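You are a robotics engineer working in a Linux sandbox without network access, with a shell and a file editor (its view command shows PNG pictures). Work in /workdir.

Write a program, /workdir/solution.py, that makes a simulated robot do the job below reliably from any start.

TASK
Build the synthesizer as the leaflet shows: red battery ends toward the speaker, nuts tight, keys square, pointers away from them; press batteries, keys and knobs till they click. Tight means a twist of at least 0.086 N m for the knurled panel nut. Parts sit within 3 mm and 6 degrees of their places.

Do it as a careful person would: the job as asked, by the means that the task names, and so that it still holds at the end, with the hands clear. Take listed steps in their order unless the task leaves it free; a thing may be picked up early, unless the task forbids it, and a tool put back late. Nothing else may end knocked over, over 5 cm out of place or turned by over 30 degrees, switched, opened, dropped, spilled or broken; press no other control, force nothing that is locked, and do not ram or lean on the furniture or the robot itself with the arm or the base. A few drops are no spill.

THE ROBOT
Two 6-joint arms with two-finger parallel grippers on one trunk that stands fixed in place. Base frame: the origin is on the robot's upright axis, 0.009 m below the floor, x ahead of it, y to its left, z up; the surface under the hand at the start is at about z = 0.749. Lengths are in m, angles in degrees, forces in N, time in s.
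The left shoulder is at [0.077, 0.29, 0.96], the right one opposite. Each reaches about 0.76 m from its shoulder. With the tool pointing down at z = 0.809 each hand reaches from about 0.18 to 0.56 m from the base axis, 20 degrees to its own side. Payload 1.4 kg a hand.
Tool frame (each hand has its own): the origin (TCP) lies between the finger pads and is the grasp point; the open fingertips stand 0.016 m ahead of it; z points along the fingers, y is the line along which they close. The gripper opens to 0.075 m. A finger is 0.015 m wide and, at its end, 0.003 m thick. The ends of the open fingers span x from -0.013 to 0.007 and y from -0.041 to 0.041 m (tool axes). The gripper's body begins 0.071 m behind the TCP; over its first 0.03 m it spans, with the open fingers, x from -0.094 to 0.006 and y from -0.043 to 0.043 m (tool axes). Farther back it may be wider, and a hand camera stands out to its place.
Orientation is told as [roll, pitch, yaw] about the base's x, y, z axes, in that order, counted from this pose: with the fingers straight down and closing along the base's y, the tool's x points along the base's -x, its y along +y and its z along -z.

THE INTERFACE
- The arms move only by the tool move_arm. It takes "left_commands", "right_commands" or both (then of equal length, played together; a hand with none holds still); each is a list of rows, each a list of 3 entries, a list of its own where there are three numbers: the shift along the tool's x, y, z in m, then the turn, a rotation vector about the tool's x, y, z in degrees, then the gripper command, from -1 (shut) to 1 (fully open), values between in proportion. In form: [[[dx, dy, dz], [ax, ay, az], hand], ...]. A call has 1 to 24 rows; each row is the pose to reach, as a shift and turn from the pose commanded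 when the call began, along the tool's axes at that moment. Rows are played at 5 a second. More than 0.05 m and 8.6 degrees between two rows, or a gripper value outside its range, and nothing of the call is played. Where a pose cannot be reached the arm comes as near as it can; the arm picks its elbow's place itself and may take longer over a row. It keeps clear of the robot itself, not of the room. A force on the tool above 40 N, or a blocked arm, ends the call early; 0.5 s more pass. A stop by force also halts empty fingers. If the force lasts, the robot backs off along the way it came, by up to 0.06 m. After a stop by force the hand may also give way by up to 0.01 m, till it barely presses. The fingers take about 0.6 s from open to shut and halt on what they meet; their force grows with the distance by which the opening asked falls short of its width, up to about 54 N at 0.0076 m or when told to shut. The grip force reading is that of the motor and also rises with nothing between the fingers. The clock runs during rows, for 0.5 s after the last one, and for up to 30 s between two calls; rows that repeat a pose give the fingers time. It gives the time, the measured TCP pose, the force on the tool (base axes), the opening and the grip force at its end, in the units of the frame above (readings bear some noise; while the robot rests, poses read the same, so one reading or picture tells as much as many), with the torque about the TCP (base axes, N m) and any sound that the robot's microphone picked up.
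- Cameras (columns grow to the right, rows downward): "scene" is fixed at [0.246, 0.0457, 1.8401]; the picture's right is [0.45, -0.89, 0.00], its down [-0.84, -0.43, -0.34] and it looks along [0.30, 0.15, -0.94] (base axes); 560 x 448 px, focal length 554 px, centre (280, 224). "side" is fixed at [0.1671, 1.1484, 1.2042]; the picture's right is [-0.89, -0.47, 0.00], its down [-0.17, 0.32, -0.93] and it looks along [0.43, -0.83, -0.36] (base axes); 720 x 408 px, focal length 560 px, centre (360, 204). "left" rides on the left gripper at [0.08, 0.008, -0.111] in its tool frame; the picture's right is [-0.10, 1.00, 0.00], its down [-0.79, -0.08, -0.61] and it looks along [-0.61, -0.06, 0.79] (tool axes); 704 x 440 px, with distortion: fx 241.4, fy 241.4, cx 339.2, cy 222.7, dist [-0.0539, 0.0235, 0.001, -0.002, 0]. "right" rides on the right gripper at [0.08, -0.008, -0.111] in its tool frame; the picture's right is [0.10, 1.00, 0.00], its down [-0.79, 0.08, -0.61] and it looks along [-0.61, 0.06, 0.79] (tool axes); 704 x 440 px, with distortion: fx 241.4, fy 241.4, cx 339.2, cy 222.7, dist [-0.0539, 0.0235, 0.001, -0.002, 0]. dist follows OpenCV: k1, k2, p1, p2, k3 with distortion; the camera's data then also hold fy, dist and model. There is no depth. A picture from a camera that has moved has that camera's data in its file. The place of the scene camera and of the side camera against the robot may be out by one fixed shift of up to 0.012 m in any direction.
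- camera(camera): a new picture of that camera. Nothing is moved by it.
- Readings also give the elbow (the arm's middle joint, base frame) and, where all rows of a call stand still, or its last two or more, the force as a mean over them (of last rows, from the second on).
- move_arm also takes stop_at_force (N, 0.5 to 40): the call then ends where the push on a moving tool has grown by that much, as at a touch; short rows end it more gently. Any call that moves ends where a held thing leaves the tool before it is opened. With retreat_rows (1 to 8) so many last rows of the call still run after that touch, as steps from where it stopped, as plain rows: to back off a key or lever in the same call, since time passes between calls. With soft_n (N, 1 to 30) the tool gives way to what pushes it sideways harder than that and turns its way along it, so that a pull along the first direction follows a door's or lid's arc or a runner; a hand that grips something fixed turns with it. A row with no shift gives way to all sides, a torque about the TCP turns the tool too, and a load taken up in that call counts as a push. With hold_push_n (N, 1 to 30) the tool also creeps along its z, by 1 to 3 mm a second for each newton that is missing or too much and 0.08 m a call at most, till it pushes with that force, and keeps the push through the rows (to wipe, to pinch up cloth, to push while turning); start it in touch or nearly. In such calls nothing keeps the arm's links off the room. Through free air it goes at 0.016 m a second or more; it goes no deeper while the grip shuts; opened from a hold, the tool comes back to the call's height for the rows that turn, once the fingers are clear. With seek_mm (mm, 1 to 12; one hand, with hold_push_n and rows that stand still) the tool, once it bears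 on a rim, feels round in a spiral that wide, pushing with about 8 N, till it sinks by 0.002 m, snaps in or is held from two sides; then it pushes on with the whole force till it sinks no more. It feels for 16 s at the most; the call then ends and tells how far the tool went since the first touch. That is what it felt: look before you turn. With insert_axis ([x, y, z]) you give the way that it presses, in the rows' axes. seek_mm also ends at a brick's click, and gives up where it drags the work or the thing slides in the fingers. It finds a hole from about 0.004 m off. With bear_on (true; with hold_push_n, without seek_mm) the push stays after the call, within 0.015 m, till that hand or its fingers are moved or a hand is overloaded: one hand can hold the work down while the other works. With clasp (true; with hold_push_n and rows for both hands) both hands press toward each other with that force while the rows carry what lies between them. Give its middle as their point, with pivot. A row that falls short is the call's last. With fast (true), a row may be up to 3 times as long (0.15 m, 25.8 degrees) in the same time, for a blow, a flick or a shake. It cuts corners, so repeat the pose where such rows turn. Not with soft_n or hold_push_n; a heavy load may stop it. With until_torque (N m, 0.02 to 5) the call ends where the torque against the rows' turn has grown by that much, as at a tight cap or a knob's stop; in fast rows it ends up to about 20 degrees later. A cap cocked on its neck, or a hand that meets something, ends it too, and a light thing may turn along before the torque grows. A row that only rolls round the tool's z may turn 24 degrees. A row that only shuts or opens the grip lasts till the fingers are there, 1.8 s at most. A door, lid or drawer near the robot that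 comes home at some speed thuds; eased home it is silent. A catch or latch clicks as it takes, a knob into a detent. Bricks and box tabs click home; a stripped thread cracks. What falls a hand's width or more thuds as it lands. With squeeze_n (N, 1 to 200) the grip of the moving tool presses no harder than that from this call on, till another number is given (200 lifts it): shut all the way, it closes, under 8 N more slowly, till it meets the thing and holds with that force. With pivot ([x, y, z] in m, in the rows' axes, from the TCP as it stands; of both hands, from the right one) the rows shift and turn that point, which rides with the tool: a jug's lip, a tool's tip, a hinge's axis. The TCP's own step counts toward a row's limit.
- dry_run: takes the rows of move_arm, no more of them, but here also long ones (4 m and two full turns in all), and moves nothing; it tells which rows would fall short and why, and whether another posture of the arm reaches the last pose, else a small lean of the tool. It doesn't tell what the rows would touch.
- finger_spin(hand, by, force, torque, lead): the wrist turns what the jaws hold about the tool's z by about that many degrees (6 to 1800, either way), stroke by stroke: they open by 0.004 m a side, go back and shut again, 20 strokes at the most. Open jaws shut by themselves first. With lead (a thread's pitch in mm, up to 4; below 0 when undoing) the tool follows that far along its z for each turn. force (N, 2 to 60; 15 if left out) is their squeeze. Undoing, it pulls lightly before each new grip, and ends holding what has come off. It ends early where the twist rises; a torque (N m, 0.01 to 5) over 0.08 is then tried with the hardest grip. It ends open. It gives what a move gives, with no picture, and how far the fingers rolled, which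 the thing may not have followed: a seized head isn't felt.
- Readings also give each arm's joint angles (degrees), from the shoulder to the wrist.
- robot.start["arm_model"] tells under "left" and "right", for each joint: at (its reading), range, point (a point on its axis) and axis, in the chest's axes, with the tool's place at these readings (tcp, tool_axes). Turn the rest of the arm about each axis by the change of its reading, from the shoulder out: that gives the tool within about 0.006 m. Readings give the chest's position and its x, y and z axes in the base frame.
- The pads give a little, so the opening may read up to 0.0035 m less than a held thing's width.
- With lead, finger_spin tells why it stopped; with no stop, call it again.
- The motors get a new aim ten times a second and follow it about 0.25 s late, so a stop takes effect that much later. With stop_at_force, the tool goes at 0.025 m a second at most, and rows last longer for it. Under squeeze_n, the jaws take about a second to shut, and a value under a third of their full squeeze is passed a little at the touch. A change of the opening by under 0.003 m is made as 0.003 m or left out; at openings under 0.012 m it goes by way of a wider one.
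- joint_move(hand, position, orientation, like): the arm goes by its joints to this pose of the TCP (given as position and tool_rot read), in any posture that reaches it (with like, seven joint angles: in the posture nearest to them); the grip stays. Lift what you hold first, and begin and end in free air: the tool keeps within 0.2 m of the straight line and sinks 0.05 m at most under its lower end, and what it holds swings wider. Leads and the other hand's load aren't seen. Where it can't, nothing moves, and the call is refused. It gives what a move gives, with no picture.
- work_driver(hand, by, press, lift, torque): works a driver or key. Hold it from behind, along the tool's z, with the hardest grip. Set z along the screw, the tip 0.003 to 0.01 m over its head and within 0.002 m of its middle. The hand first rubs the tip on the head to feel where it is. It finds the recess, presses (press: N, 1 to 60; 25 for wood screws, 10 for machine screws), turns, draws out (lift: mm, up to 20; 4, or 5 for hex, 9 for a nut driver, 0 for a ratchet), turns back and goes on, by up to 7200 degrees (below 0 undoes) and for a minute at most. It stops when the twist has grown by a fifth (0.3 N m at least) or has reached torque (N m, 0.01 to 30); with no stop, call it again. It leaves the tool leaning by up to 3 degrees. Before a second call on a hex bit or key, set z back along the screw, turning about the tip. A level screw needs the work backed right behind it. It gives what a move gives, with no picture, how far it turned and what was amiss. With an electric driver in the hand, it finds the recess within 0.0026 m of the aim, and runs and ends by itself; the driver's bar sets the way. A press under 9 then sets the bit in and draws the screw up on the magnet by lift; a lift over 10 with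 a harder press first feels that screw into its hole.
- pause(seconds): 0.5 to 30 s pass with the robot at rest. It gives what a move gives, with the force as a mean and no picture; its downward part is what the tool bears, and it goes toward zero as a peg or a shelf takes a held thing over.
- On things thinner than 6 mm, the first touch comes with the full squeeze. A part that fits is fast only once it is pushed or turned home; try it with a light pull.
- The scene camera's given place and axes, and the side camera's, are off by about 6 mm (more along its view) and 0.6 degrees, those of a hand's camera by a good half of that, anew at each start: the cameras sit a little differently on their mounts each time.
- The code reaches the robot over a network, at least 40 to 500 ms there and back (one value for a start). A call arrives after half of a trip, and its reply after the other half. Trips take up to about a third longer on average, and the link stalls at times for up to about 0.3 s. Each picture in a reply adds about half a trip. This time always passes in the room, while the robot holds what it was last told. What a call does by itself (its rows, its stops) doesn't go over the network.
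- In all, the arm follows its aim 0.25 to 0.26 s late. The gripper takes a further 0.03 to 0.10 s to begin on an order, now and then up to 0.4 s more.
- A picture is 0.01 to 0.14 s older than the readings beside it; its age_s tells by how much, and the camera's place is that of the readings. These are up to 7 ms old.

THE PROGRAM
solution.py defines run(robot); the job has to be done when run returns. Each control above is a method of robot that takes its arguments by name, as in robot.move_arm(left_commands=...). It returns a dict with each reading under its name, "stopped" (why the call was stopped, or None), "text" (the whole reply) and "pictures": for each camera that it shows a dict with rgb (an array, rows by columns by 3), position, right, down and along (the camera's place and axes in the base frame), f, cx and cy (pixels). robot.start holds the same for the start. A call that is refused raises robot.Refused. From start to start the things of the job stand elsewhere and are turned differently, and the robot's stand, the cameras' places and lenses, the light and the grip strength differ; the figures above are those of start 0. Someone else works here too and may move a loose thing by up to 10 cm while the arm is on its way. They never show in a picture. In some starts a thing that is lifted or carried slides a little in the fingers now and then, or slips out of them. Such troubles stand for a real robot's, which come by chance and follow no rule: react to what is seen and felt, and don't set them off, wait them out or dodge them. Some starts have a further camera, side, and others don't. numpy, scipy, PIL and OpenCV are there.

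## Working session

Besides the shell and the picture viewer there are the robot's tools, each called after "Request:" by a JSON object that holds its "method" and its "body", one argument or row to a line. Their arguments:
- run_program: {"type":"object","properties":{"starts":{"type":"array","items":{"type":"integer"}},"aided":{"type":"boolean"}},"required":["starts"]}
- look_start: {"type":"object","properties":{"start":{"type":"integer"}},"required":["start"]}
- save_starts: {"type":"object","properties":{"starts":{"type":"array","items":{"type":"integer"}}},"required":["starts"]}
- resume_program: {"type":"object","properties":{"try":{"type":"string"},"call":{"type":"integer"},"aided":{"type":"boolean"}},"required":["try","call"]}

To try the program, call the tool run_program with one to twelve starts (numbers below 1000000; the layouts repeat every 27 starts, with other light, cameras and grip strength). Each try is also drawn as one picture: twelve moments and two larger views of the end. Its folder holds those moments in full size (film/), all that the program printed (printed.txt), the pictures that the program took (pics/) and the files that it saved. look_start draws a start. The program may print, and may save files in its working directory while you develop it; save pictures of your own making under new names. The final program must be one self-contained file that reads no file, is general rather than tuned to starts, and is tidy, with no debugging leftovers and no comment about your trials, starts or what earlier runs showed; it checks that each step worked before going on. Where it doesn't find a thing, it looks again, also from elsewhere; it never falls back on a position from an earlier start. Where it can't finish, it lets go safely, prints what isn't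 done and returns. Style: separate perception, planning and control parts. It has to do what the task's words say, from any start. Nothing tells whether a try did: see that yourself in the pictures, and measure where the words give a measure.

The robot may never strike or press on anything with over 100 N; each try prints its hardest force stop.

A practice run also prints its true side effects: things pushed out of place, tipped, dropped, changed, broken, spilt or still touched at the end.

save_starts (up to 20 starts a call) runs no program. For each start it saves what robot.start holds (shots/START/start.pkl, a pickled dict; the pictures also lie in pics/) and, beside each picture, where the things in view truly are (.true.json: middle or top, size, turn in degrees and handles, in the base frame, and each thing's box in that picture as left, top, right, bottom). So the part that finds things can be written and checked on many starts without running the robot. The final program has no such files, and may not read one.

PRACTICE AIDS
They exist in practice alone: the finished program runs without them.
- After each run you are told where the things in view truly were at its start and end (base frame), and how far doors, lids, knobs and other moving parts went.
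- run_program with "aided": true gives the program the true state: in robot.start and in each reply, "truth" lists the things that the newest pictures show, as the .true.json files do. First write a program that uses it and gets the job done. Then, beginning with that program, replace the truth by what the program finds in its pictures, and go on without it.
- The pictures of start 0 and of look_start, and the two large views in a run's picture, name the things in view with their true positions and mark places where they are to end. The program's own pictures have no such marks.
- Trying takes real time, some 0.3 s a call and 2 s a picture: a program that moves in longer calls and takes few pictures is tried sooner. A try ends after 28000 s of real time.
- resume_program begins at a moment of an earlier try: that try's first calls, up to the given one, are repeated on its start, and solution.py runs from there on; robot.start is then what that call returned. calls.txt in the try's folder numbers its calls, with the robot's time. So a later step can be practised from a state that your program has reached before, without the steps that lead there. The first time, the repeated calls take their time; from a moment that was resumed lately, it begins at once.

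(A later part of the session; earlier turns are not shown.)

```bash
cd /workdir && wc -l parts/*.py dev/*.py && cat parts/h_job.py
```

```text
   167 parts/a_geometry.py
   218 parts/b_shapes.py
   365 parts/c_track.py
   121 parts/d_scene.py
   286 parts/e_find.py
   274 parts/f_plan.py
   215 parts/g_control.py
   507 parts/h_job.py
    54 dev/aid.py
    16 dev/e1.py
    37 dev/e2.py
    56 dev/e3.py
    25 dev/e4.py
    16 dev/e5.py
    12 dev/e6.py
    19 dev/e7.py
    81 dev/job.py
    51 dev/log.py
    15 dev/verdict.py
  2535 total
# =============================================================================
# The job 1: looking around
# =============================================================================

NUDGED = doubt((5, 5, 0), (0, 0, 3))
SLID = doubt(3, 7)


class Lookout:
    """Takes the cameras to where something is to be seen. One arm works at a time; the other waits aside."""
    # Bearing and distance from the shoulder, height over the table, outward tilt.
    PARKED = {"left": (50, 250, 185, 0), "right": (-50, 250, 185, 0)}
    ROUNDS = {
        "left": [(50, 260, 140, 0), (40, 460, 150, 10), (18, 470, 215, 15), (15, 340, 140, 0), (0, 250, 140, 0),
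                 (-15, 460, 150, 10), (-25, 330, 225, 0), (-42, 460, 140, 10), (-50, 260, 140, 0)],
        "right": [(-10, 260, 140, 0), (-5, 460, 150, 10), (20, 470, 215, 15), (42, 460, 140, 10), (22, 360, 140, 0),
                  (45, 260, 140, 0), (15, 230, 140, 0)]}

    def __init__(self, robot, scene, planner):
        self.robot, self.scene, self.planner = robot, scene, planner
        self.finder = Finder(scene)
        self.arms = {}
        self.arms.update({side: Arm(robot, scene, side, self.arms) for side in SHOULDERS})
        self.active = None
        self.random = np.random.default_rng(0)
        self.rounds_made = 0

    def posture(self, side, bearing, distance, height, tilt):
        place = shift(*SHOULDERS[side][:2], self.scene.table.pose[Z, 3] + height) @ turn(Z, bearing) @ shift(distance)
        return solve_joints(side, place @ turn(Y, -tilt) @ FINGERS_DOWN)

    def spread_arms(self):
        for side in ("right", "left"):
            self.arms[side].jump(self.posture(side, *self.PARKED[side]))

    def use(self, side):
        """Parks the arm that worked last, unless it is this one."""
        if self.active not in (side, None):
            self.arms[self.active].travel(self.posture(self.active, *self.PARKED[self.active]))
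        self.active = side
        return self.arms.get(side)

    def shoot(self, arm):
        shot = self.scene.shot(arm.side, self.robot.camera(camera=arm.side)["pictures"][arm.side])
        self.scene.recall(shot)
        if arm.opening:
            self.scene.track_fingers(shot)
        self.scene.mask_gripper(shot)
        return shot

    def shoot_from(self, side, joints):
        arm = self.use(side)
        arm.opening = 75
        arm.travel(joints)
        return self.shoot(arm)

    def circle(self, target, slant, swings=(-52, 0, 52)):
        """Shots of a point from several sides."""
        side = min(SHOULDERS, key=lambda side: norm(target - SHOULDERS[side]) - 60 * (side == self.active))
        tools = [self.planner.vantage(side, target, swing + self.random.uniform(-8, 8), slant) for swing in swings]
        return [self.shoot_from(side, self.arms[side].joints_for(tool)) for cost, tool in tools if np.isfinite(cost)]

    def follow(self, body, shots, leeway=None):
        """Tracks a body through shots, nearest first; gives how many of them show it."""
        scene, count = self.scene, 0
        for shot in sorted(shots, key=lambda shot: norm(shot.picture.reported[:3, 3] - body.pose[:3, 3])):
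            scene.recall(shot)
            count += scene.track(shot, body, 0.47, 0.25, None if count else leeway) is not None
        return count

    def views(self, shots):
        """The shots, each with its camera's pose as the long things in it tell."""
        scene, views = self.scene, []
        for shot in shots:
            scene.recall(shot)
            for body in scene.known():
                if body.kind in LONG_KINDS:
                    scene.track(shot, body, 0.42, 0.2, 4 * NUDGED if body.kind == "tray" else None)
            views.append(scene.recall(shot))
        return views

    def see_stack(self, shot):
        """Tracks the plinth with the layers on it; tells whether any of them shows."""
        self.scene.plinth.loosen(0.02 * NUDGED)
        seen = False
        for body in self.scene.layers():
            seen |= self.scene.track(shot, body, FAINTLY_SEEN, 0.05, None if seen else NUDGED) is not None
        return seen

    def find_long(self, body, shots):
        """Looks for a long thing where it was, else all over the shots. A covered plinth is found by its top layer."""
        scene = self.scene
        top = scene.layers()[0] if body is scene.plinth else body
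        if body.parent:
            body.loosen(NUDGED)
            if self.follow(top, shots, SLID * 4 if top is body and body.kind != "tray" else None):
                return True
        if top is body:
            rises = (0, 30) if body.kind in RESTS else (0,)
            return any(self.finder.long_thing(body, shots, rise) and self.follow(body, shots) for rise in rises)
        seat = top.local
        found = self.finder.long_thing(top, shots, seat[Z, 3] - RESTS[top.kind][0])
        if found:
            body.put(scene.table, flat_under(top.local @ inv(seat)), NUDGED)
        top.put(body, seat, doubt(0.5, 0.3))
        return found and self.follow(top, shots) > 0

    def survey(self):
        """Looks over the whole table with both hands, each time from other places, and finds all loose things."""
        scene, shots = self.scene, []
        loose = [part for part in scene.parts if part.kind not in LONG_KINDS and part.parent is not scene.plinth]
        for part in loose:
            part.parent = None
        for (side, stops), tray, others in zip(self.ROUNDS.items(), scene.trays, ([scene.plinth, scene.board], [scene.panel])):
            change = self.random.uniform([-8, -20, 0, 0], [8, 0, 25, 5]) * min(self.rounds_made, 1)
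            own = [self.shoot_from(side, self.posture(side, *stop + change)) for stop in stops]
            if self.find_long(tray, own):
                own += sum((self.circle(point, 17, [0]) for point in carry(tray.pose, [[70, -70, 15], [70, 70, 15]])), [])
            for body in others:
                if body.parent is not scene.plinth:
                    self.find_long(body, own)
            shots += own
        self.rounds_made += 1
        for body in [scene.plinth, scene.board, scene.panel, *scene.trays]:
            if body.parent is None:
                self.find_long(body, shots)
        views = self.views(shots)
        for name in LOOKS:
            alike = [part for part in loose if part.name == name]
            if alike:
                self.finder.small_parts(alike, views)
        scene.catch_up()

    def inspect(self, part, seat=None):
        """Looks closely at a part where it was last seen, and searches the table if it isn't there."""
        scene = self.scene
        for attempt in range(4):
            if part.parent is None:
                self.survey()
            if part.parent:
                last = part.pose
                shots = self.circle(last[:3, 3], 17 if part.kind in LONG_KINDS else 36)
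                if part.kind in LONG_KINDS:
                    found = self.find_long(part, shots)
                    views = [scene.recall(shot) for shot in shots]
                else:
                    scene.plinth.loosen(0.2 * NUDGED)
                    views, home = self.views(shots), scene.plinth.pose @ seat
                    found = self.finder.small_parts([part], views, [home] * int(apart(home, last, 0) < 60))
                scene.catch_up()
                if not found:
                    self.finder.mistaken.append(last[:3, 3])
                    part.parent = None
                elif attempt or apart(part.pose, last, 0) < 50:
                    return self.finder.neighbours(part, views)
        raise Lost(f"the {part.name} isn't to be found")


# =============================================================================
# The job 2: handling the parts
# =============================================================================

class Hands:
    """Takes, fits, lays down, presses and tightens, and checks each of these."""
    SQUEEZE = {"battery": 40, "speaker": 30}

    def __init__(self, scene, planner, lookout):
        self.scene, self.planner, self.lookout = scene, planner, lookout
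        self.taken_from = self.as_taken = None
        self.missed = []

    def approach(self, part, move):
        """Brings the hand down to a part, looking on the way that it still lies there.

        A part that was missed here before and then found here again only hides in the hand's shadow.
        """
        arm, grip, where = self.lookout.use(move.side), move.grasp.grips, part.pose[:3, 3]
        arm.opening = move.grasp.opening
        arm.hover(part.pose @ grip)
        part.loosen(doubt((1, 1, 0), (0, 0, 1), part.pose))
        seen = self.scene.track(self.lookout.shoot(arm), part, 0.36, leeway=doubt((4, 4, 0), (0, 0, 3), part.pose))
        if not seen and all(norm(where - earlier) > 8 for earlier in self.missed):
            self.missed.append(where)
            raise Setback(f"the {part.name} isn't where it was")
        arm.settle(shift(z=16) @ part.pose @ grip, 1.2)
        self.scene.track(self.lookout.shoot(arm), part, 0.36)
        return arm

    def pick(self, part, move):
        arm, grasp = self.approach(part, move), move.grasp
        if abs(arm.reach(part.pose @ grasp.grips)).max() > 3.5:
            raise Setback(f"the fingers don't get around the {part.name}")
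        if abs(arm.grip(self.SQUEEZE.get(part.kind, 200)) + 1 - grasp.width) > 3.2:
            raise Setback(f"the {part.name} isn't well between the fingers")
        # The pads centre and square the part; along them it stays as it lay.
        held = moved(np.eye(4), twist_between(arm.model.pose, part.pose @ grasp.grips) * [1, 0, 1, 0, 1, 0]) @ inv(grasp.grips)
        from_tips = adjoint(inv(held) @ shift(z=FINGERTIP - 2))
        spin = 7 if part.kind == "knob" or grasp.width < 10 else 1.5
        self.taken_from = Move(0, move.side, grasp._replace(eased=grasp.grips), part.pose, False)
        self.as_taken = held, from_tips @ doubt((0.9, 0.3, 0.6), (1.2, 1.5, spin)) @ from_tips.T
        arm.load = part.put(arm.model, *self.as_taken)
        arm.lift(30)
        self.check_grip(arm)

    def holds(self, arm):
        return arm.model.opening > 0.7 * self.taken_from.grasp.width - 2

    def check_grip(self, arm):
        if not self.holds(arm):
            raise Setback(f"the {arm.load.name} has slipped out")

    def see_load(self, arm, shot):
        """Finds how the load sits in the fingers: as it was taken, or slid down from there; tells whether it shows."""
        part, last, (taken, spread) = arm.load, arm.load.local, self.as_taken
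        seen = self.scene.track(shot, part.put(arm.model, taken, spread), 0.4, leeway=doubt((1.5, 0.3, 4), (3, 4, 3), last))
        if part.kind not in RESTS:
            seen = seen and (part.local - taken)[Z, 3] > -5
        elif not seen:
            seen = self.scene.track(shot, part, 0.4, leeway=doubt((10, 0.5, 8), (3, 8, 3), last))
            self.as_taken = part.local, spread
        if not seen:
            part.put(arm.model, last, spread)
        return bool(seen)

    def let_go(self, arm, parent, opening):
        part, place = arm.load, arm.load.pose
        part.put(parent, inv(parent.pose) @ place, doubt(1.5, 2))
        if part is self.scene.plinth:
            part.put(parent, flat_under(part.local), NUDGED)
        arm.open_to(opening)
        arm.lift(HOVER)

    def lay(self, part, move):
        """Sets the held part down on a free place."""
        arm, tool = self.lookout.arms[move.side], move.goal @ move.grasp.eased
        arm.hover(tool)
        self.see_load(arm, self.lookout.shoot(arm))
        lowest, floor = (carry(place, part.shape.points)[:, Z].min() for place in (tool @ part.local, move.goal))
        tool = shift(z=min(floor - lowest, 8) - 0.5) @ tool
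        with contextlib.suppress(Setback):
            arm.ease(tool, 5)
        if (arm.model.pose - tool)[Z, 3] > 7 and move is not self.taken_from:
            self.planner.obstructed.append(carry(move.goal, 0.7 * part.shape.points))
            raise Setback(f"something lies under the {part.name}")
        self.let_go(arm, self.scene.table, move.grasp.opening)

    def drag(self, part, move):
        """Drags a flat part along with the fingertips."""
        arm, grip = self.approach(part, move), move.grasp.grips
        arm.ease(shift(z=-5) @ part.pose @ grip, 3)
        arm.pull(part.pose @ grip, move.goal @ grip)
        part.put(self.scene.table, inv(self.scene.table.pose) @ move.goal, NUDGED)
        arm.lift(HOVER)

    def fit(self, part, move):
        """Lowers the held part onto its seat, and lets go once it has sunk in."""
        arm, plinth, lookout = self.lookout.arms[move.side], self.scene.plinth, self.lookout
        seat, clear = inv(plinth.pose) @ move.goal, CLEAR_OF_SEAT[part.kind]

        def tool(ahead, above):
            place = plinth.pose @ shift(z=above) @ seat @ inv(part.local)
            return shift(*ahead * unit(place[:2, X])) @ place

        def height():
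            return (inv(plinth.pose) @ part.pose - seat)[Z, 3]

        arm.hover(self.planner.beside(move.side, tool(0, 0), clear + 25) if part.kind in RESTS else tool(0, 0), clear + 25)
        if not lookout.see_stack(lookout.shoot(arm)):
            raise Displaced("the plinth isn't where it was")
        for offset in (0, -1.4, 1.4, -3, 3):
            self.check_grip(arm)
            for _ in range(3):
                aimed = tool(offset, clear)
                arm.settle(aimed)
                shot = lookout.shoot(arm)
                if not self.see_load(arm, shot) and part.kind in RESTS:
                    raise Setback(f"the {part.name} hangs askew")
                if not lookout.see_stack(shot) and part.kind not in RESTS:
                    raise Displaced("the plinth isn't under the hand")
                if apart(aimed @ part.local, tool(offset, clear) @ part.local, max(part.shape.radius, 25)) < 1:
                    break
            arm.snapped = False
            arm.ease(tool(offset, -3), 2)
            rim = height()
            for radii in ((0.5, 3), (3, 4.5), (4.5, 6)) if SUNK_IN[part.kind] < rim else ():
                arm.rub(tool(offset, rim), *radii)
                if height() < rim - 2:
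                    arm.ease(tool(offset, -3), 2)
                    break
            if part.kind in CLICKING and height() < SUNK_IN[part.kind] + 1:
                arm.press((10, 17, 24))
            if arm.snapped or height() < SUNK_IN[part.kind]:
                self.let_go(arm, plinth, move.grasp.opening - 4)
                return arm.snapped
            arm.lift(clear + 3)
        raise Setback(f"the {part.name} doesn't go onto its seat")

    def push_home(self, part):
        """Presses a part that sits on its seat with the shut fingertips; tells whether it snapped."""
        move = self.planner.fingertips_on(part)
        arm, top = self.lookout.use(move.side), inv(self.scene.plinth.pose) @ move.goal @ move.grasp.grips
        arm.opening = 0
        arm.hover(move.goal @ move.grasp.grips, 25)
        if not self.lookout.see_stack(self.lookout.shoot(arm)):
            raise Displaced("the plinth isn't where it was")
        arm.settle(shift(z=7) @ self.scene.plinth.pose @ top, 1)
        arm.snapped = False
        arm.ease(shift(z=-4) @ self.scene.plinth.pose @ top, 2)
        arm.press((12, 20, 27, 33, 37))
        arm.lift(HOVER)
        return arm.snapped

    def tighten(self, nut, seat):
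        """Turns a nut down stroke by stroke till it resists, then gives it a firm last twist."""
        plinth, lookout = self.scene.plinth, self.lookout
        side = min(SHOULDERS, key=lambda side: norm(nut.pose[:3, 3] - SHOULDERS[side]))
        arm, rise = lookout.use(side), np.clip(nut.local[Z, 3] - seat[Z, 3], 0, NUT_TRAVEL)

        def tool(angle, height):
            place = shift(*carry(plinth.pose @ seat, [0, 0, rise + 11.5 + height])[0])
            return place @ turn(Z, heading(place[:3, 3] - SHOULDERS[side]) + angle) @ FINGERS_DOWN

        def sweep(start, end, step, height):
            angles = np.linspace(start, end, 2 + int(abs(end - start) / step))
            return np.array([arm.joints_for(tool(angle, height)) for angle in angles])

        arm.opening = 30
        arm.hover(tool(STROKE, 0), 22)
        for _ in range(24):
            if not lookout.see_stack(lookout.shoot(arm)):
                raise Displaced("the plinth isn't where it was")
            arm.settle(tool(STROKE, 0), 1.2)
            if abs(arm.grip(30) - 15.5) > 2.5:
                raise Setback("the nut isn't between the fingers")
            resisted = arm.wind(sweep(STROKE, -STROKE, 7.9, -5))
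            angle = wrapped(heading(arm.model.pose[:3, X]) - heading(tool(0, 0)[:3, X]))
            tight = resisted and angle > STROKE - 35 and arm.wrench(arm.joints_for(tool(angle, -10)), NUT_TWIST)
            arm.open_to(30)
            if tight:
                arm.lift(HOVER)
                return True
            rise = max(rise - NUT_PITCH * (STROKE - angle) / 360, 0)
            arm.play(list(sweep(angle, STROKE, 12, 0)), fast=True)
        raise Setback("the nut doesn't get tight")

    def recover(self):
        """After a setback: puts a held part back where it lay, and brings the hand clear."""
        arm = self.lookout.arms[self.lookout.active or "left"]
        for last_chance in (False, False, True):
            try:
                if arm.load and not last_chance:
                    arm.play([arm.aim] * 4)
                if arm.load and (last_chance or not self.holds(arm)):
                    arm.load.put(self.scene.table, flat_under(arm.load.pose) @ shift(z=10 * (arm.load.kind != "plinth")), NUDGED)
                    arm.open_to(min(arm.model.opening + 10, 75))
                    arm.lift(20)
                elif arm.load:
                    self.lay(arm.load, self.planner.set_aside(arm.load, self.taken_from))
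                else:
                    arm.open_to(max(arm.opening, min(arm.model.opening + 8, 75) * (arm.opening == 0)))
                    arm.lift(20)
                return
            except Setback:
                continue


# =============================================================================
# The job 3: the leaflet's steps
# =============================================================================

def sits(kind, miss, proud):
    """Whether a part that is off its seat by this pose stands square on it, at most that much too high."""
    askew = abs(wrapped(heading(miss[:3, X]), {"speaker": 1, "nut": 1, "key": 90}.get(kind, 360)))
    tilt = abs(np.degrees(miss[Z, X])) if kind == "battery" else lean(miss)
    aside, steepest = (3, 3) if kind in RESTS else (5.5, 14) if kind in ON_STEMS else (4, 8)
    return norm(miss[:2, 3]) < aside and -5 < miss[Z, 3] < proud and askew < 6 and tilt < steepest


class Assembly:
    ATTEMPTS = 12

    def __init__(self, robot):
        self.scene = scene = Scene(robot.start)
        self.planner = Planner(scene)
        self.lookout = Lookout(robot, scene, self.planner)
        self.hands = Hands(scene, self.planner, self.lookout)
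        self.to_do = list(scene.parts[1:])
        self.drags = 0

    def build(self):
        self.lookout.spread_arms()
        self.bring_plinth(25)
        done = []
        for seat in SEATS:
            alike = [part for part in self.to_do if part.name == self.to_do[0].name]
            leftmost = max(alike, key=lambda part: part.pose[Y, 3] if part.parent else -np.inf)
            self.install(leftmost, seat)
            done.append((leftmost, seat))
        for part, seat in self.amiss(done):
            self.to_do.append(part)
            self.install(part, seat, True)

    def amiss(self, done):
        """A last look over the work; gives the parts on the panel that don't show on their seats."""
        plinth, lookout, wrong = self.scene.plinth, self.lookout, []
        views = lookout.views(sum((lookout.circle(point, 25, (-40, 40)) for point in carry(plinth.pose, [[-60, 0, 60], [60, 0, 60]])), []))
        for part, seat in done:
            if part.kind in ON_STEMS:
                score, place, _ = lookout.finder.confirm(part, views, part.pose)
                if score < Finder.LEAST or not sits(part.kind, inv(plinth.pose @ seat) @ place, 3):
                    wrong.append((part, seat))
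        self.scene.catch_up()
        return wrong

    def bring_plinth(self, near_enough):
        """Finds the plinth and, as long as its clips lie open to the hand, stands it where both hands can work on it."""
        plinth, shunned = self.scene.plinth, []
        for attempt in range(self.ATTEMPTS):
            try:
                self.lookout.inspect(plinth)
                if self.scene.speaker.parent is plinth:
                    return
                if lean(plinth.pose) > 3:
                    self.planner.obstructed.append(carry(plinth.pose, 0.7 * plinth.shape.points))
                places = self.planner.work_places()
                if lean(plinth.pose) < 3 and apart(places, plinth.pose, STUDS[1]).min() < near_enough + 10 * attempt:
                    return
                move = self.planner.next_move(plinth, places, shunned)
                shunned.append(plinth.pose @ move.grasp.grips)
                self.hands.pick(plinth, move)
                shunned.pop()
                self.hands.lay(plinth, move)
            except Setback:
                self.hands.recover()
        raise Lost("the plinth can't be brought within reach")

    def install(self, part, seat, fast=False):
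        """Brings a part onto its seat, by way of free places where need be, and makes it fast."""
        plinth, shunned, in_view, efforts = self.scene.plinth, [], False, 0

        def seated(proud=SUNK_IN[part.kind] + 1.5):
            return sits(part.kind, inv(plinth.pose @ seat) @ part.pose, proud)

        for _ in range(self.ATTEMPTS):
            move = None
            try:
                if not in_view:
                    self.lookout.inspect(part, seat)
                if seated():
                    home = fast and (part.kind in CLICKING or efforts > 1)
                    if home or seated(2.5) and (fast or efforts > 2 or part.kind not in (*CLICKING, "nut")):
                        self.to_do.remove(part.put(plinth, seat, doubt(0.3, 0.15)))
                        return
                    part.put(plinth, inv(plinth.pose) @ part.pose, doubt(0.5, 0.5))
                    fast = self.hands.tighten(part, seat) if part.kind == "nut" else self.hands.push_home(part)
                    part.local[:3, 3], efforts = seat[:3, 3], efforts + 1
                else:
                    move, fast = self.plan(part, seat, shunned), False
                    tried = part.pose @ move.grasp.grips
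                    if move.grasp.width == 0:
                        self.hands.drag(part, move)
                    else:
                        self.hands.pick(part, move)
                        fast = self.hands.fit(part, move) if move.final else self.hands.lay(part, move)
                in_view = part.parent is plinth and (fast or move) and self.glance(part) and seated()
            except (Setback, LinAlgError) as setback:
                self.hands.recover()
                in_view = False
                if isinstance(setback, Displaced):
                    self.bring_plinth(60)
                elif move:
                    shunned.append(tried)
                    self.lookout.finder.mistaken.append(tried[:3, 3])
        raise Lost(f"the {part.name} can't be brought home")

    def plan(self, part, seat, shunned):
        goals = combine(self.scene.plinth.pose, seat, SYMMETRIES.get(part.kind, np.eye(4)))
        move = self.planner.next_move(part, goals, shunned)
        if part is self.scene.panel and move.cost > 8 + 2 * self.drags:
            drag = self.planner.drag(part, goals, 9 if self.drags < 2 else 20)
            if drag.cost < move.cost - 1:
                move, self.drags = drag, self.drags + 1
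        if not np.isfinite(move.cost):
            raise Setback(f"the {part.name} is out of reach")
        return move

    def glance(self, part):
        """One look, from where the hand is, at a part that it has just left on the plinth."""
        shot = self.lookout.shoot(self.lookout.arms[self.lookout.active])
        part.loosen(doubt(1, 1.5))
        if not self.lookout.see_stack(shot) or not self.scene.track(shot, part, 0.45, 0.25):
            return False
        views = [self.scene.recall(shot)]
        return part.kind != "battery" or apart(self.lookout.finder.oriented(part, views, part.pose), part.pose, 0) < 1


def run(robot):
    assembly = Assembly(robot)
    try:
        assembly.build()
    except (Lost, Setback, ValueError) as reason:
        print(f"Stopped: {reason}. Not done:", ", ".join(part.name for part in assembly.to_do))
        assembly.hands.recover()
    try:
        assembly.lookout.use(None)
    except Setback as reason:
        print("The hand could not be parked:", reason)
```

```bash
cd /workdir && cat parts/f_plan.py
```

```text
# =============================================================================
# Planning: which hand takes a part how, and whether it is set down on the way
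# =============================================================================

JOINT_LOW, JOINT_HIGH = np.array([-100, -60, 27, -86, -86, -115]), np.array([100, 112, 160, 86, 86, 115])
# Corners of camera and gripper, and the wrist, as balls in the tool's frame: x, y, z, radius.
OUTERMOST = np.array([[102, 20, -136, 0], [102, -20, -136, 0], [-94, 43, -71, 0], [-94, -43, -71, 0], [-44, 0, -166, 28]])
CHEST_FRONT = 175
INWARD_SWING = 67
TABLE_BEFORE_TRAYS = 150
WISHED_STATIONS = np.array([(300, 0), (400, 300), (400, -300)])
# How far off its seat the panel rests on top of the stems instead of sinking over them.
BETWEEN_HOLES = (-60, -12, 12, 60)
JAW_PLAY = 12
HOVER = 35

# grips: tool poses in the part's frame; eased: the same, no flatter than the table allows;
# clumsy: the further cost of fitting the part with that grip.
Grasps = namedtuple("Grasps", "grips eased width opening cost clumsy")
Move = namedtuple("Move", "cost side grasp goal final")


def pinches(places, width, cost=0.0, steepest=50, overlap=4.5, play=JAW_PLAY, clumsy=0.0):
    """Grasps that close along the y of each place, from all tilts about that line."""
    tilts = np.arange(-steepest, steepest + 1, 5 if steepest <= 60 else 10)
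    grips, eased = (combine(places, turn(Y, angles), FINGERS_DOWN, shift(z=overlap - FINGERTIP))
                    for angles in (tilts, tilts if steepest <= 60 else tilts.clip(-38, 38)))
    cost = np.add.outer(np.broadcast_to(cost, len(places)), (abs(tilts) - 45).clip(0) / 10 + 2 * (abs(tilts) > 65)).ravel()
    width, opening, clumsy = (np.repeat(np.broadcast_to(value, len(places)), len(tilts))
                              for value in (width, min(width + play, 75), clumsy))
    return Grasps(grips, eased, width, opening, cost, clumsy)


@functools.cache
def grasps_for(kind):
    round_about, square, both_ways = (turn(Z, np.arange(0, 360, step)) for step in (15, 90, 180))
    if kind == "plinth":
        families = [pinches(combine(shift(HOLDERS[1] + 17, 0, 26.5), both_ways), 21, steepest=30)]
    elif kind == "battery":
        rolls = np.arange(-30, 31, 10)
        families = [pinches(combine(turn(X, rolls), shift(z=1), both_ways), 14, np.repeat(abs(rolls) / 15, 2)),
                    pinches(combine(shift(z=1), turn(Z, [90, 270])), 50, 3, clumsy=np.inf)]
    elif kind == "board":
        switches = combine(shift([-40, 0, 40], -14, 8.5), square)
        stems = combine(shift(*np.transpose(KEY_PLACES + list(KNOB_PLACES.values())), 17), round_about)
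        families = [pinches(switches, 13.4, abs(switches[:, X, 3]) / 30, 55, clumsy=abs(switches[:, X, 3]) / 13),
                    pinches(stems, 6, 3 + abs(stems[:, X, 3]) / 15, 55, play=16, clumsy=3)]
    elif kind == "panel":
        rolled = [shift(y=29 * np.sign(roll)) @ turn(X, roll) @ shift(y=-29 * np.sign(roll)) for roll in range(-8, 9, 4)]
        places = combine(shift(np.arange(-100, 101, 20), 0, 3), rolled, both_ways)
        flat = pinches(combine(shift(np.arange(-60, 61, 10), 0, 0.5), both_ways), 58, steepest=25, overlap=0)
        slant, off_centre = abs(flat.grips[:, Z, X]), abs(flat.grips[:, X, 3])
        off_floor = shift(z=5.6 * slant) @ flat.grips
        families = [pinches(places, 58, (places[:, X, 3] / 55) ** 2 + lean(places) / 4, 50, overlap=6),
                    flat._replace(grips=off_floor, eased=off_floor, cost=(2 + (off_centre / 40) ** 2) * (1 + 3 * slant))]
    elif kind == "speaker":
        families = [pinches(combine(shift(z=4.5), round_about), 40, steepest=150, overlap=2.5)]
    else:
        families = [pinches(square if kind == "key" else round_about, 17.5, steepest=150, overlap=2.5)]
    return Grasps(*(np.concatenate(field) for field in zip(*families)))


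def shortlist(cost):
    """The cheapest few, and a sample of the others that aren't much dearer."""
    order = np.argsort(cost)
    others = order[30:][cost[order[30:]] < cost.min() + 7]
    return np.r_[order[:30], others[::len(others) // 30 + 1]]


def pick_out(grasps, which):
    return Grasps(*(field[which] for field in grasps))


class Planner:
    RELAY_COST, PROPPING_COST = 1.8, 2.5

    def __init__(self, scene):
        self.scene = scene
        self.obstructed = []

    def strain(self, side, tools):
        """How near tool poses bring an arm to its limits; inf where it can't go."""
        joints = self.scene.arms[side].reading_for(tools)
        room = np.nan_to_num(np.minimum(joints - JOINT_LOW, JOINT_HIGH - joints), nan=-1)
        room[..., 0] = np.minimum(room[..., 0], 3 * (INWARD_SWING + joints[..., 0] * np.sign(SHOULDERS[side][Y])))
        hindmost = (carry(inv(self.scene.arms[side].askew) @ tools, OUTERMOST[:, :3])[..., X] - OUTERMOST[:, 3]).min(-1)
        cost = np.exp(-room.clip(0) / 10).sum(-1) + ((75 - joints[..., 2]).clip(0) / 30) ** 2
        return np.where((room.min(-1) > 0) & (hindmost > CHEST_FRONT), cost, np.inf)

    def crowding(self, tools, openings, without):
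        """How near the open hand comes to things at these poses; inf where more than a fingertip would meet them."""
        points, room = hand_points(openings)
        gap = self.scene.gaps(carry(tools, points).reshape(-1, 3), 14, without).reshape(room.shape) - room
        cost = 0.05 * np.exp(-gap.clip(0) / 2).sum(1) + 10 * (0.3 - gap.min(1)).clip(0)
        return np.where(((gap < 0) & (room > 2)).any(1), np.inf, cost)

    def effort(self, side, places, grips, openings, without, steep):
        """The cost of holding a part with each grip (columns) at each place (rows)."""
        tools = combine(places, grips)
        cost = self.strain(side, tools) + (np.degrees(np.arccos(-tools[:, Z, Z].clip(-1, 1))) / steep) ** 2
        cost[tools[:, Z, Z] > -0.5] = np.inf
        able = np.isfinite(cost)
        cost[able] += self.crowding(tools[able], np.resize(openings, len(tools))[able], without)
        return cost.reshape(-1, len(grips))

    def free_room(self, without, over_low_things=False):
        """A function that tells how far points lie from the nearest thing, tray rim or edge of the table."""
        cell, corner = 4, SEARCHED[0]

        def cells(points):
            return np.rint((points[..., :2] - corner) / cell).astype(np.int32)

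        free = np.zeros(cells(SEARCHED[1])[::-1], np.uint8)
        rims = [carry(tray.pose @ shift(-ahead), tray.shape.solids[0].points)
                for ahead in (0, TABLE_BEFORE_TRAYS) for tray in self.scene.trays if tray.parent]
        cv2.fillConvexPoly(free, cv2.convexHull(cells(np.vstack(rims))), 1)
        for body in self.scene.known(without):
            for solid in body.shape.solids:
                is_floor = body.kind == "tray" and solid.colour != "pine"
                if not over_low_things or body.kind in LONG_KINDS and not is_floor:
                    cv2.drawContours(free, [cv2.convexHull(cells(carry(body.pose, solid.points)))], 0, 0, 1 if is_floor else -1)
        for points in self.obstructed:
            cv2.fillConvexPoly(free, cv2.convexHull(cells(points)), 0)
        room = cell * cv2.distanceTransform(np.pad(free[1:-1, 1:-1], 1), cv2.DIST_L2, 3).T
        return lambda points: room[tuple(np.moveaxis(cells(points).clip(0, np.subtract(room.shape, 1)), -1, 0))]

    def spots(self, part, yaw, room):
        """Upright poses all over the table for a part with this yaw, and the room that each has around it."""
        x, y = np.mgrid[220:560:12, -420:620:12].reshape(2, -1)
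        low, high = part.shape.points.min(0), part.shape.points.max(0)
        places = shift(x, y, self.scene.floor(np.c_[x, y], part) - low[Z]) @ turn(Z, yaw)
        footprint = itertools.product(*(np.linspace(a, b, 2 + int((b - a) / 25)) for a, b in zip(low[:2], high)), [0])
        return places, room(carry(places, list(footprint))).min(1)

    def stations(self, part, over_low_things=False):
        """Free poses to set a part down at, before either arm and between the two."""
        room, result = self.free_room(part, over_low_things), []
        for yaw in range(0, 360, 30):
            places, margin = self.spots(part, yaw, room)
            cost = norm(places[:, :2, 3] - WISHED_STATIONS[:, None], axis=2) + 4 * (45 - margin).clip(0) + 1000 * (margin < 16)
            result += [places[index] for index in np.unique(cost.argmin(1)) if margin[index] >= 16]
        return np.reshape([self.propped(part, place) for place in result] if over_low_things else result, (-1, 4, 4))

    def propped(self, part, place):
        """A flat part's place, raised onto the highest thing under it."""
        slab = part.shape.solids[0].points
        tops = [carry(body.pose, body.shape.points)[:, Z].max() for body in self.scene.known(part) if body.kind not in LONG_KINDS
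                and in_bounds(carry(inv(place), body.pose[:3, 3])[:, :2], slab[:, :2], body.shape.radius)[0]]
        return shift(z=max([*tops, *self.scene.floor(carry(place, slab), part)]) - place[Z, 3]) @ place

    def work_places(self):
        """Poses for the plinth, best first, at which both hands reach its parts and can stand over its studs."""
        plinth = self.scene.plinth
        room, options = self.free_room(plinth), []
        for yaw in range(-135, -44, 15):
            places, margin = self.spots(plinth, yaw, room)
            marks = carry(places, [[STUDS[0], 0, 0], [STUDS[1], 0, 0], [0, 0, 0]])[..., :2]
            left, right = (norm(marks - shoulder[:2], axis=2) for shoulder in SHOULDERS.values())
            cost = (10 * (np.minimum(left, right) - 420).clip(0).sum(1) + 3 * (left[:, 2] - 400).clip(0) + right[:, 2]
                    + 10 * (290 - marks[..., X]).clip(0).sum(1) + 6 * (45 - margin).clip(0) + 1000 * (margin < 16))
            options.append((cost.min() + 2 * abs(yaw + 90), places[cost.argmin()]))
        options.sort(key=lambda option: option[0])
        return np.array([place for cost, place in options if cost < options[0][0] + 40])

    def next_move(self, part, goals, shunned=()):
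        """The cheapest way to bring a part to one of its goals, or else to a station from which that is easier."""
        grasps = grasps_for(part.kind)
        take, seat, moves = {}, {}, []
        steep = 22 if part.shape.radius > 20 else 14
        camera_heights = (grasps.grips @ self.scene.mounts["left"])[:, Z, 3]
        clumsy = grasps.clumsy + ((110 - camera_heights).clip(0) / 20) ** 2
        for side in SHOULDERS:
            take[side] = self.effort(side, part.pose, grasps.grips, grasps.opening, None, 45)[0] + grasps.cost
            for tool in shunned:
                take[side] += 4 * np.exp(-3 * ((part.pose @ grasps.grips - tool)[:, :3, :3] ** 2).sum((1, 2)))
            seat[side] = self.effort(side, shift(z=2) @ goals, grasps.grips, grasps.opening - 4, part, steep) + clumsy
            moves.append(self.cheapest(side, grasps, goals, take[side] + seat[side] + 5 * (lean(part.pose) > 15), True))
        if min(move.cost for move in moves) > self.RELAY_COST + 1:
            moves += self.relays(part, take, {side: seat[side].min(0) + grasps.cost for side in SHOULDERS})
        return min(moves, key=lambda move: move.cost)

    def relays(self, part, take, finish):
        """Each hand's best move to a station, given what each grasp costs now and at the goal."""
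        grasps, stations, board = grasps_for(part.kind), self.stations(part), self.scene.board
        if part is self.scene.panel:
            stations = np.vstack([stations, board.pose @ shift(BETWEEN_HOLES, 0, board.shape.points[:, Z].max())])
        level = len(stations)
        if part.kind in RESTS:
            stations = np.vstack([stations, self.stations(part, True)])
        if not len(stations):
            return
        onward = np.full(len(stations), 30.0)
        for side in SHOULDERS:
            best = shortlist(finish[side])
            retake = self.effort(side, stations, grasps.grips[best], grasps.opening[best], part, 45)
            onward = np.minimum(onward, (retake + finish[side][best]).min(1))
        onward[level:] += self.PROPPING_COST
        for side in SHOULDERS:
            best = shortlist(take[side])
            lay = self.effort(side, stations, grasps.eased[best], grasps.opening[best], part, 60)
            total = take[side][best] + lay + onward[:, None] + self.RELAY_COST
            yield self.cheapest(side, pick_out(grasps, best), stations, total, False)

    def cost_from(self, place, part, goals):
        """What the next move would cost if the part lay at that place."""
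        was, part.local = part.local, inv(part.parent.pose) @ place
        cost = self.next_move(part, goals).cost
        part.local = was
        return cost

    def set_aside(self, part, taken):
        """Where a held part goes after a setback: back where it was taken, or a flat one to the handiest free place."""
        if part.kind in RESTS:
            stations = self.stations(part)
            cost = self.effort(taken.side, stations, taken.grasp.grips[None], taken.grasp.opening, part, 60)
            if np.isfinite(cost).any():
                return taken._replace(goal=stations[cost.argmin()])
        return taken

    def drag(self, part, goals, distance):
        """How a corner of the shut fingertips, set into a hole, draws the panel nearer and turns it toward the arm.

        The cost is mostly that of the move that follows.
        """
        moves = []
        for side, shoulder in SHOULDERS.items():
            end, edge = unit(carry(inv(part.pose), shoulder)[0, :2])
            step = shift(distance * end, distance * edge) @ turn(Z, 8.5 * np.tanh(6 * end * edge))
            swung = part.pose @ np.array([np.eye(4), step, step @ step])
            x, y = np.transpose([hole for hole in [*KEY_PLACES, *KNOB_PLACES.values()] if hole[X] * np.sign(end) > 50])
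            places = combine(shift(x, y, 3), turn(Z, range(0, 360, 15)))
            touches = pinches(places, 0, 4 * (places[:, Y, 3] * edge > 0), overlap=0, play=0)
            touches = touches._replace(grips=touches.grips @ shift(5.3 * np.sign(touches.grips[:, Z, X].round(3))))
            cost = self.effort(side, swung[:2], touches.grips, 0, part, 60).sum(0) + touches.cost
            after = min(self.cost_from(swung[1], part, goals), self.cost_from(swung[2], part, goals) + 1.5, 30)
            moves.append(self.cheapest(side, touches, swung[1:], 0.3 * cost[None] + after, False))
        return min(moves, key=lambda move: move.cost)

    def fingertips_on(self, part):
        """How shut fingertips best stand on the top of a part."""
        top = shift(*part.pose[:2, 3], carry(part.pose, part.shape.solids[0].points)[:, Z].max())[None]
        touches = pinches(turn(Z, range(0, 360, 15)), 0, steepest=20, overlap=-1.5, play=0)
        moves = []
        for side, shoulder in SHOULDERS.items():
            askew = abs(wrapped(heading(-touches.grips[:, :3, X]) - heading(top[0, :3, 3] - shoulder)))
            cost = self.effort(side, top, touches.grips, 0, part, 10) + askew / 60 + norm(top[0, :3, 3] - shoulder) / 200
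            moves.append(self.cheapest(side, touches, top, cost, True))
        return min(moves, key=lambda move: move.cost)

    def beside(self, side, tool, height):
        """A tool pose near this one at which a long load, that much higher, doesn't hide the plinth from the camera."""
        across = self.scene.plinth.pose[:3, Y]
        offsets = np.outer([55, 40, -55, -40, 25, -25, 0], across) * (-1 if across @ tool[:3, X] > 0.3 else 1)
        tools = shift(*offsets.T) @ tool
        return tools[np.argmin(self.strain(side, shift(z=height) @ tools).clip(0, 9) + np.arange(len(tools)) / 2)]

    def vantage(self, side, target, swing, slant):
        """A tool pose from which the camera sees a point well, about that far aside and off the vertical; and its cost."""
        height = max(self.scene.table.pose[Z, 3] + 100, target[Z] + 65)
        above = shift(*target[:2], height) @ turn(Z, heading(target - SHOULDERS[side]))
        x, y = np.mgrid[-240:61:20, -100:101:20].reshape(2, -1)
        tools = combine(above, shift(x, y), turn(Z, range(-80, 81, 20)), turn(Y, range(-32, 9, 8)), FINGERS_DOWN)
        tools = np.vstack([tools, combine(above, shift(x, y), turn(Y, [-30, -15]), turn(Z, [-45, 45]), FINGERS_DOWN)])
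        cameras = tools @ self.scene.mounts[side]
        seen = carry(inv(cameras), target)[:, 0]
        wanted = (above @ turn(Z, swing) @ turn(Y, -slant))[:3, Z]
        cost = (self.strain(side, tools) + norm(seen, axis=1) / 100 + 3 * norm(unit(cameras[:, :3, 3] - target) - wanted, axis=1)
                + 2 * norm(unit(seen)[:, :2] - [0, -0.35], axis=1) + 20 * (abs(unit(seen)[:, Y] + 0.36) - 0.16).clip(0))
        return cost.min(), tools[cost.argmin()]

    @staticmethod
    def cheapest(side, grasps, places, cost, final):
        place, grasp = np.unravel_index(cost.argmin(), cost.shape)
        return Move(cost[place, grasp], side, pick_out(grasps, grasp), places[place], final)
```

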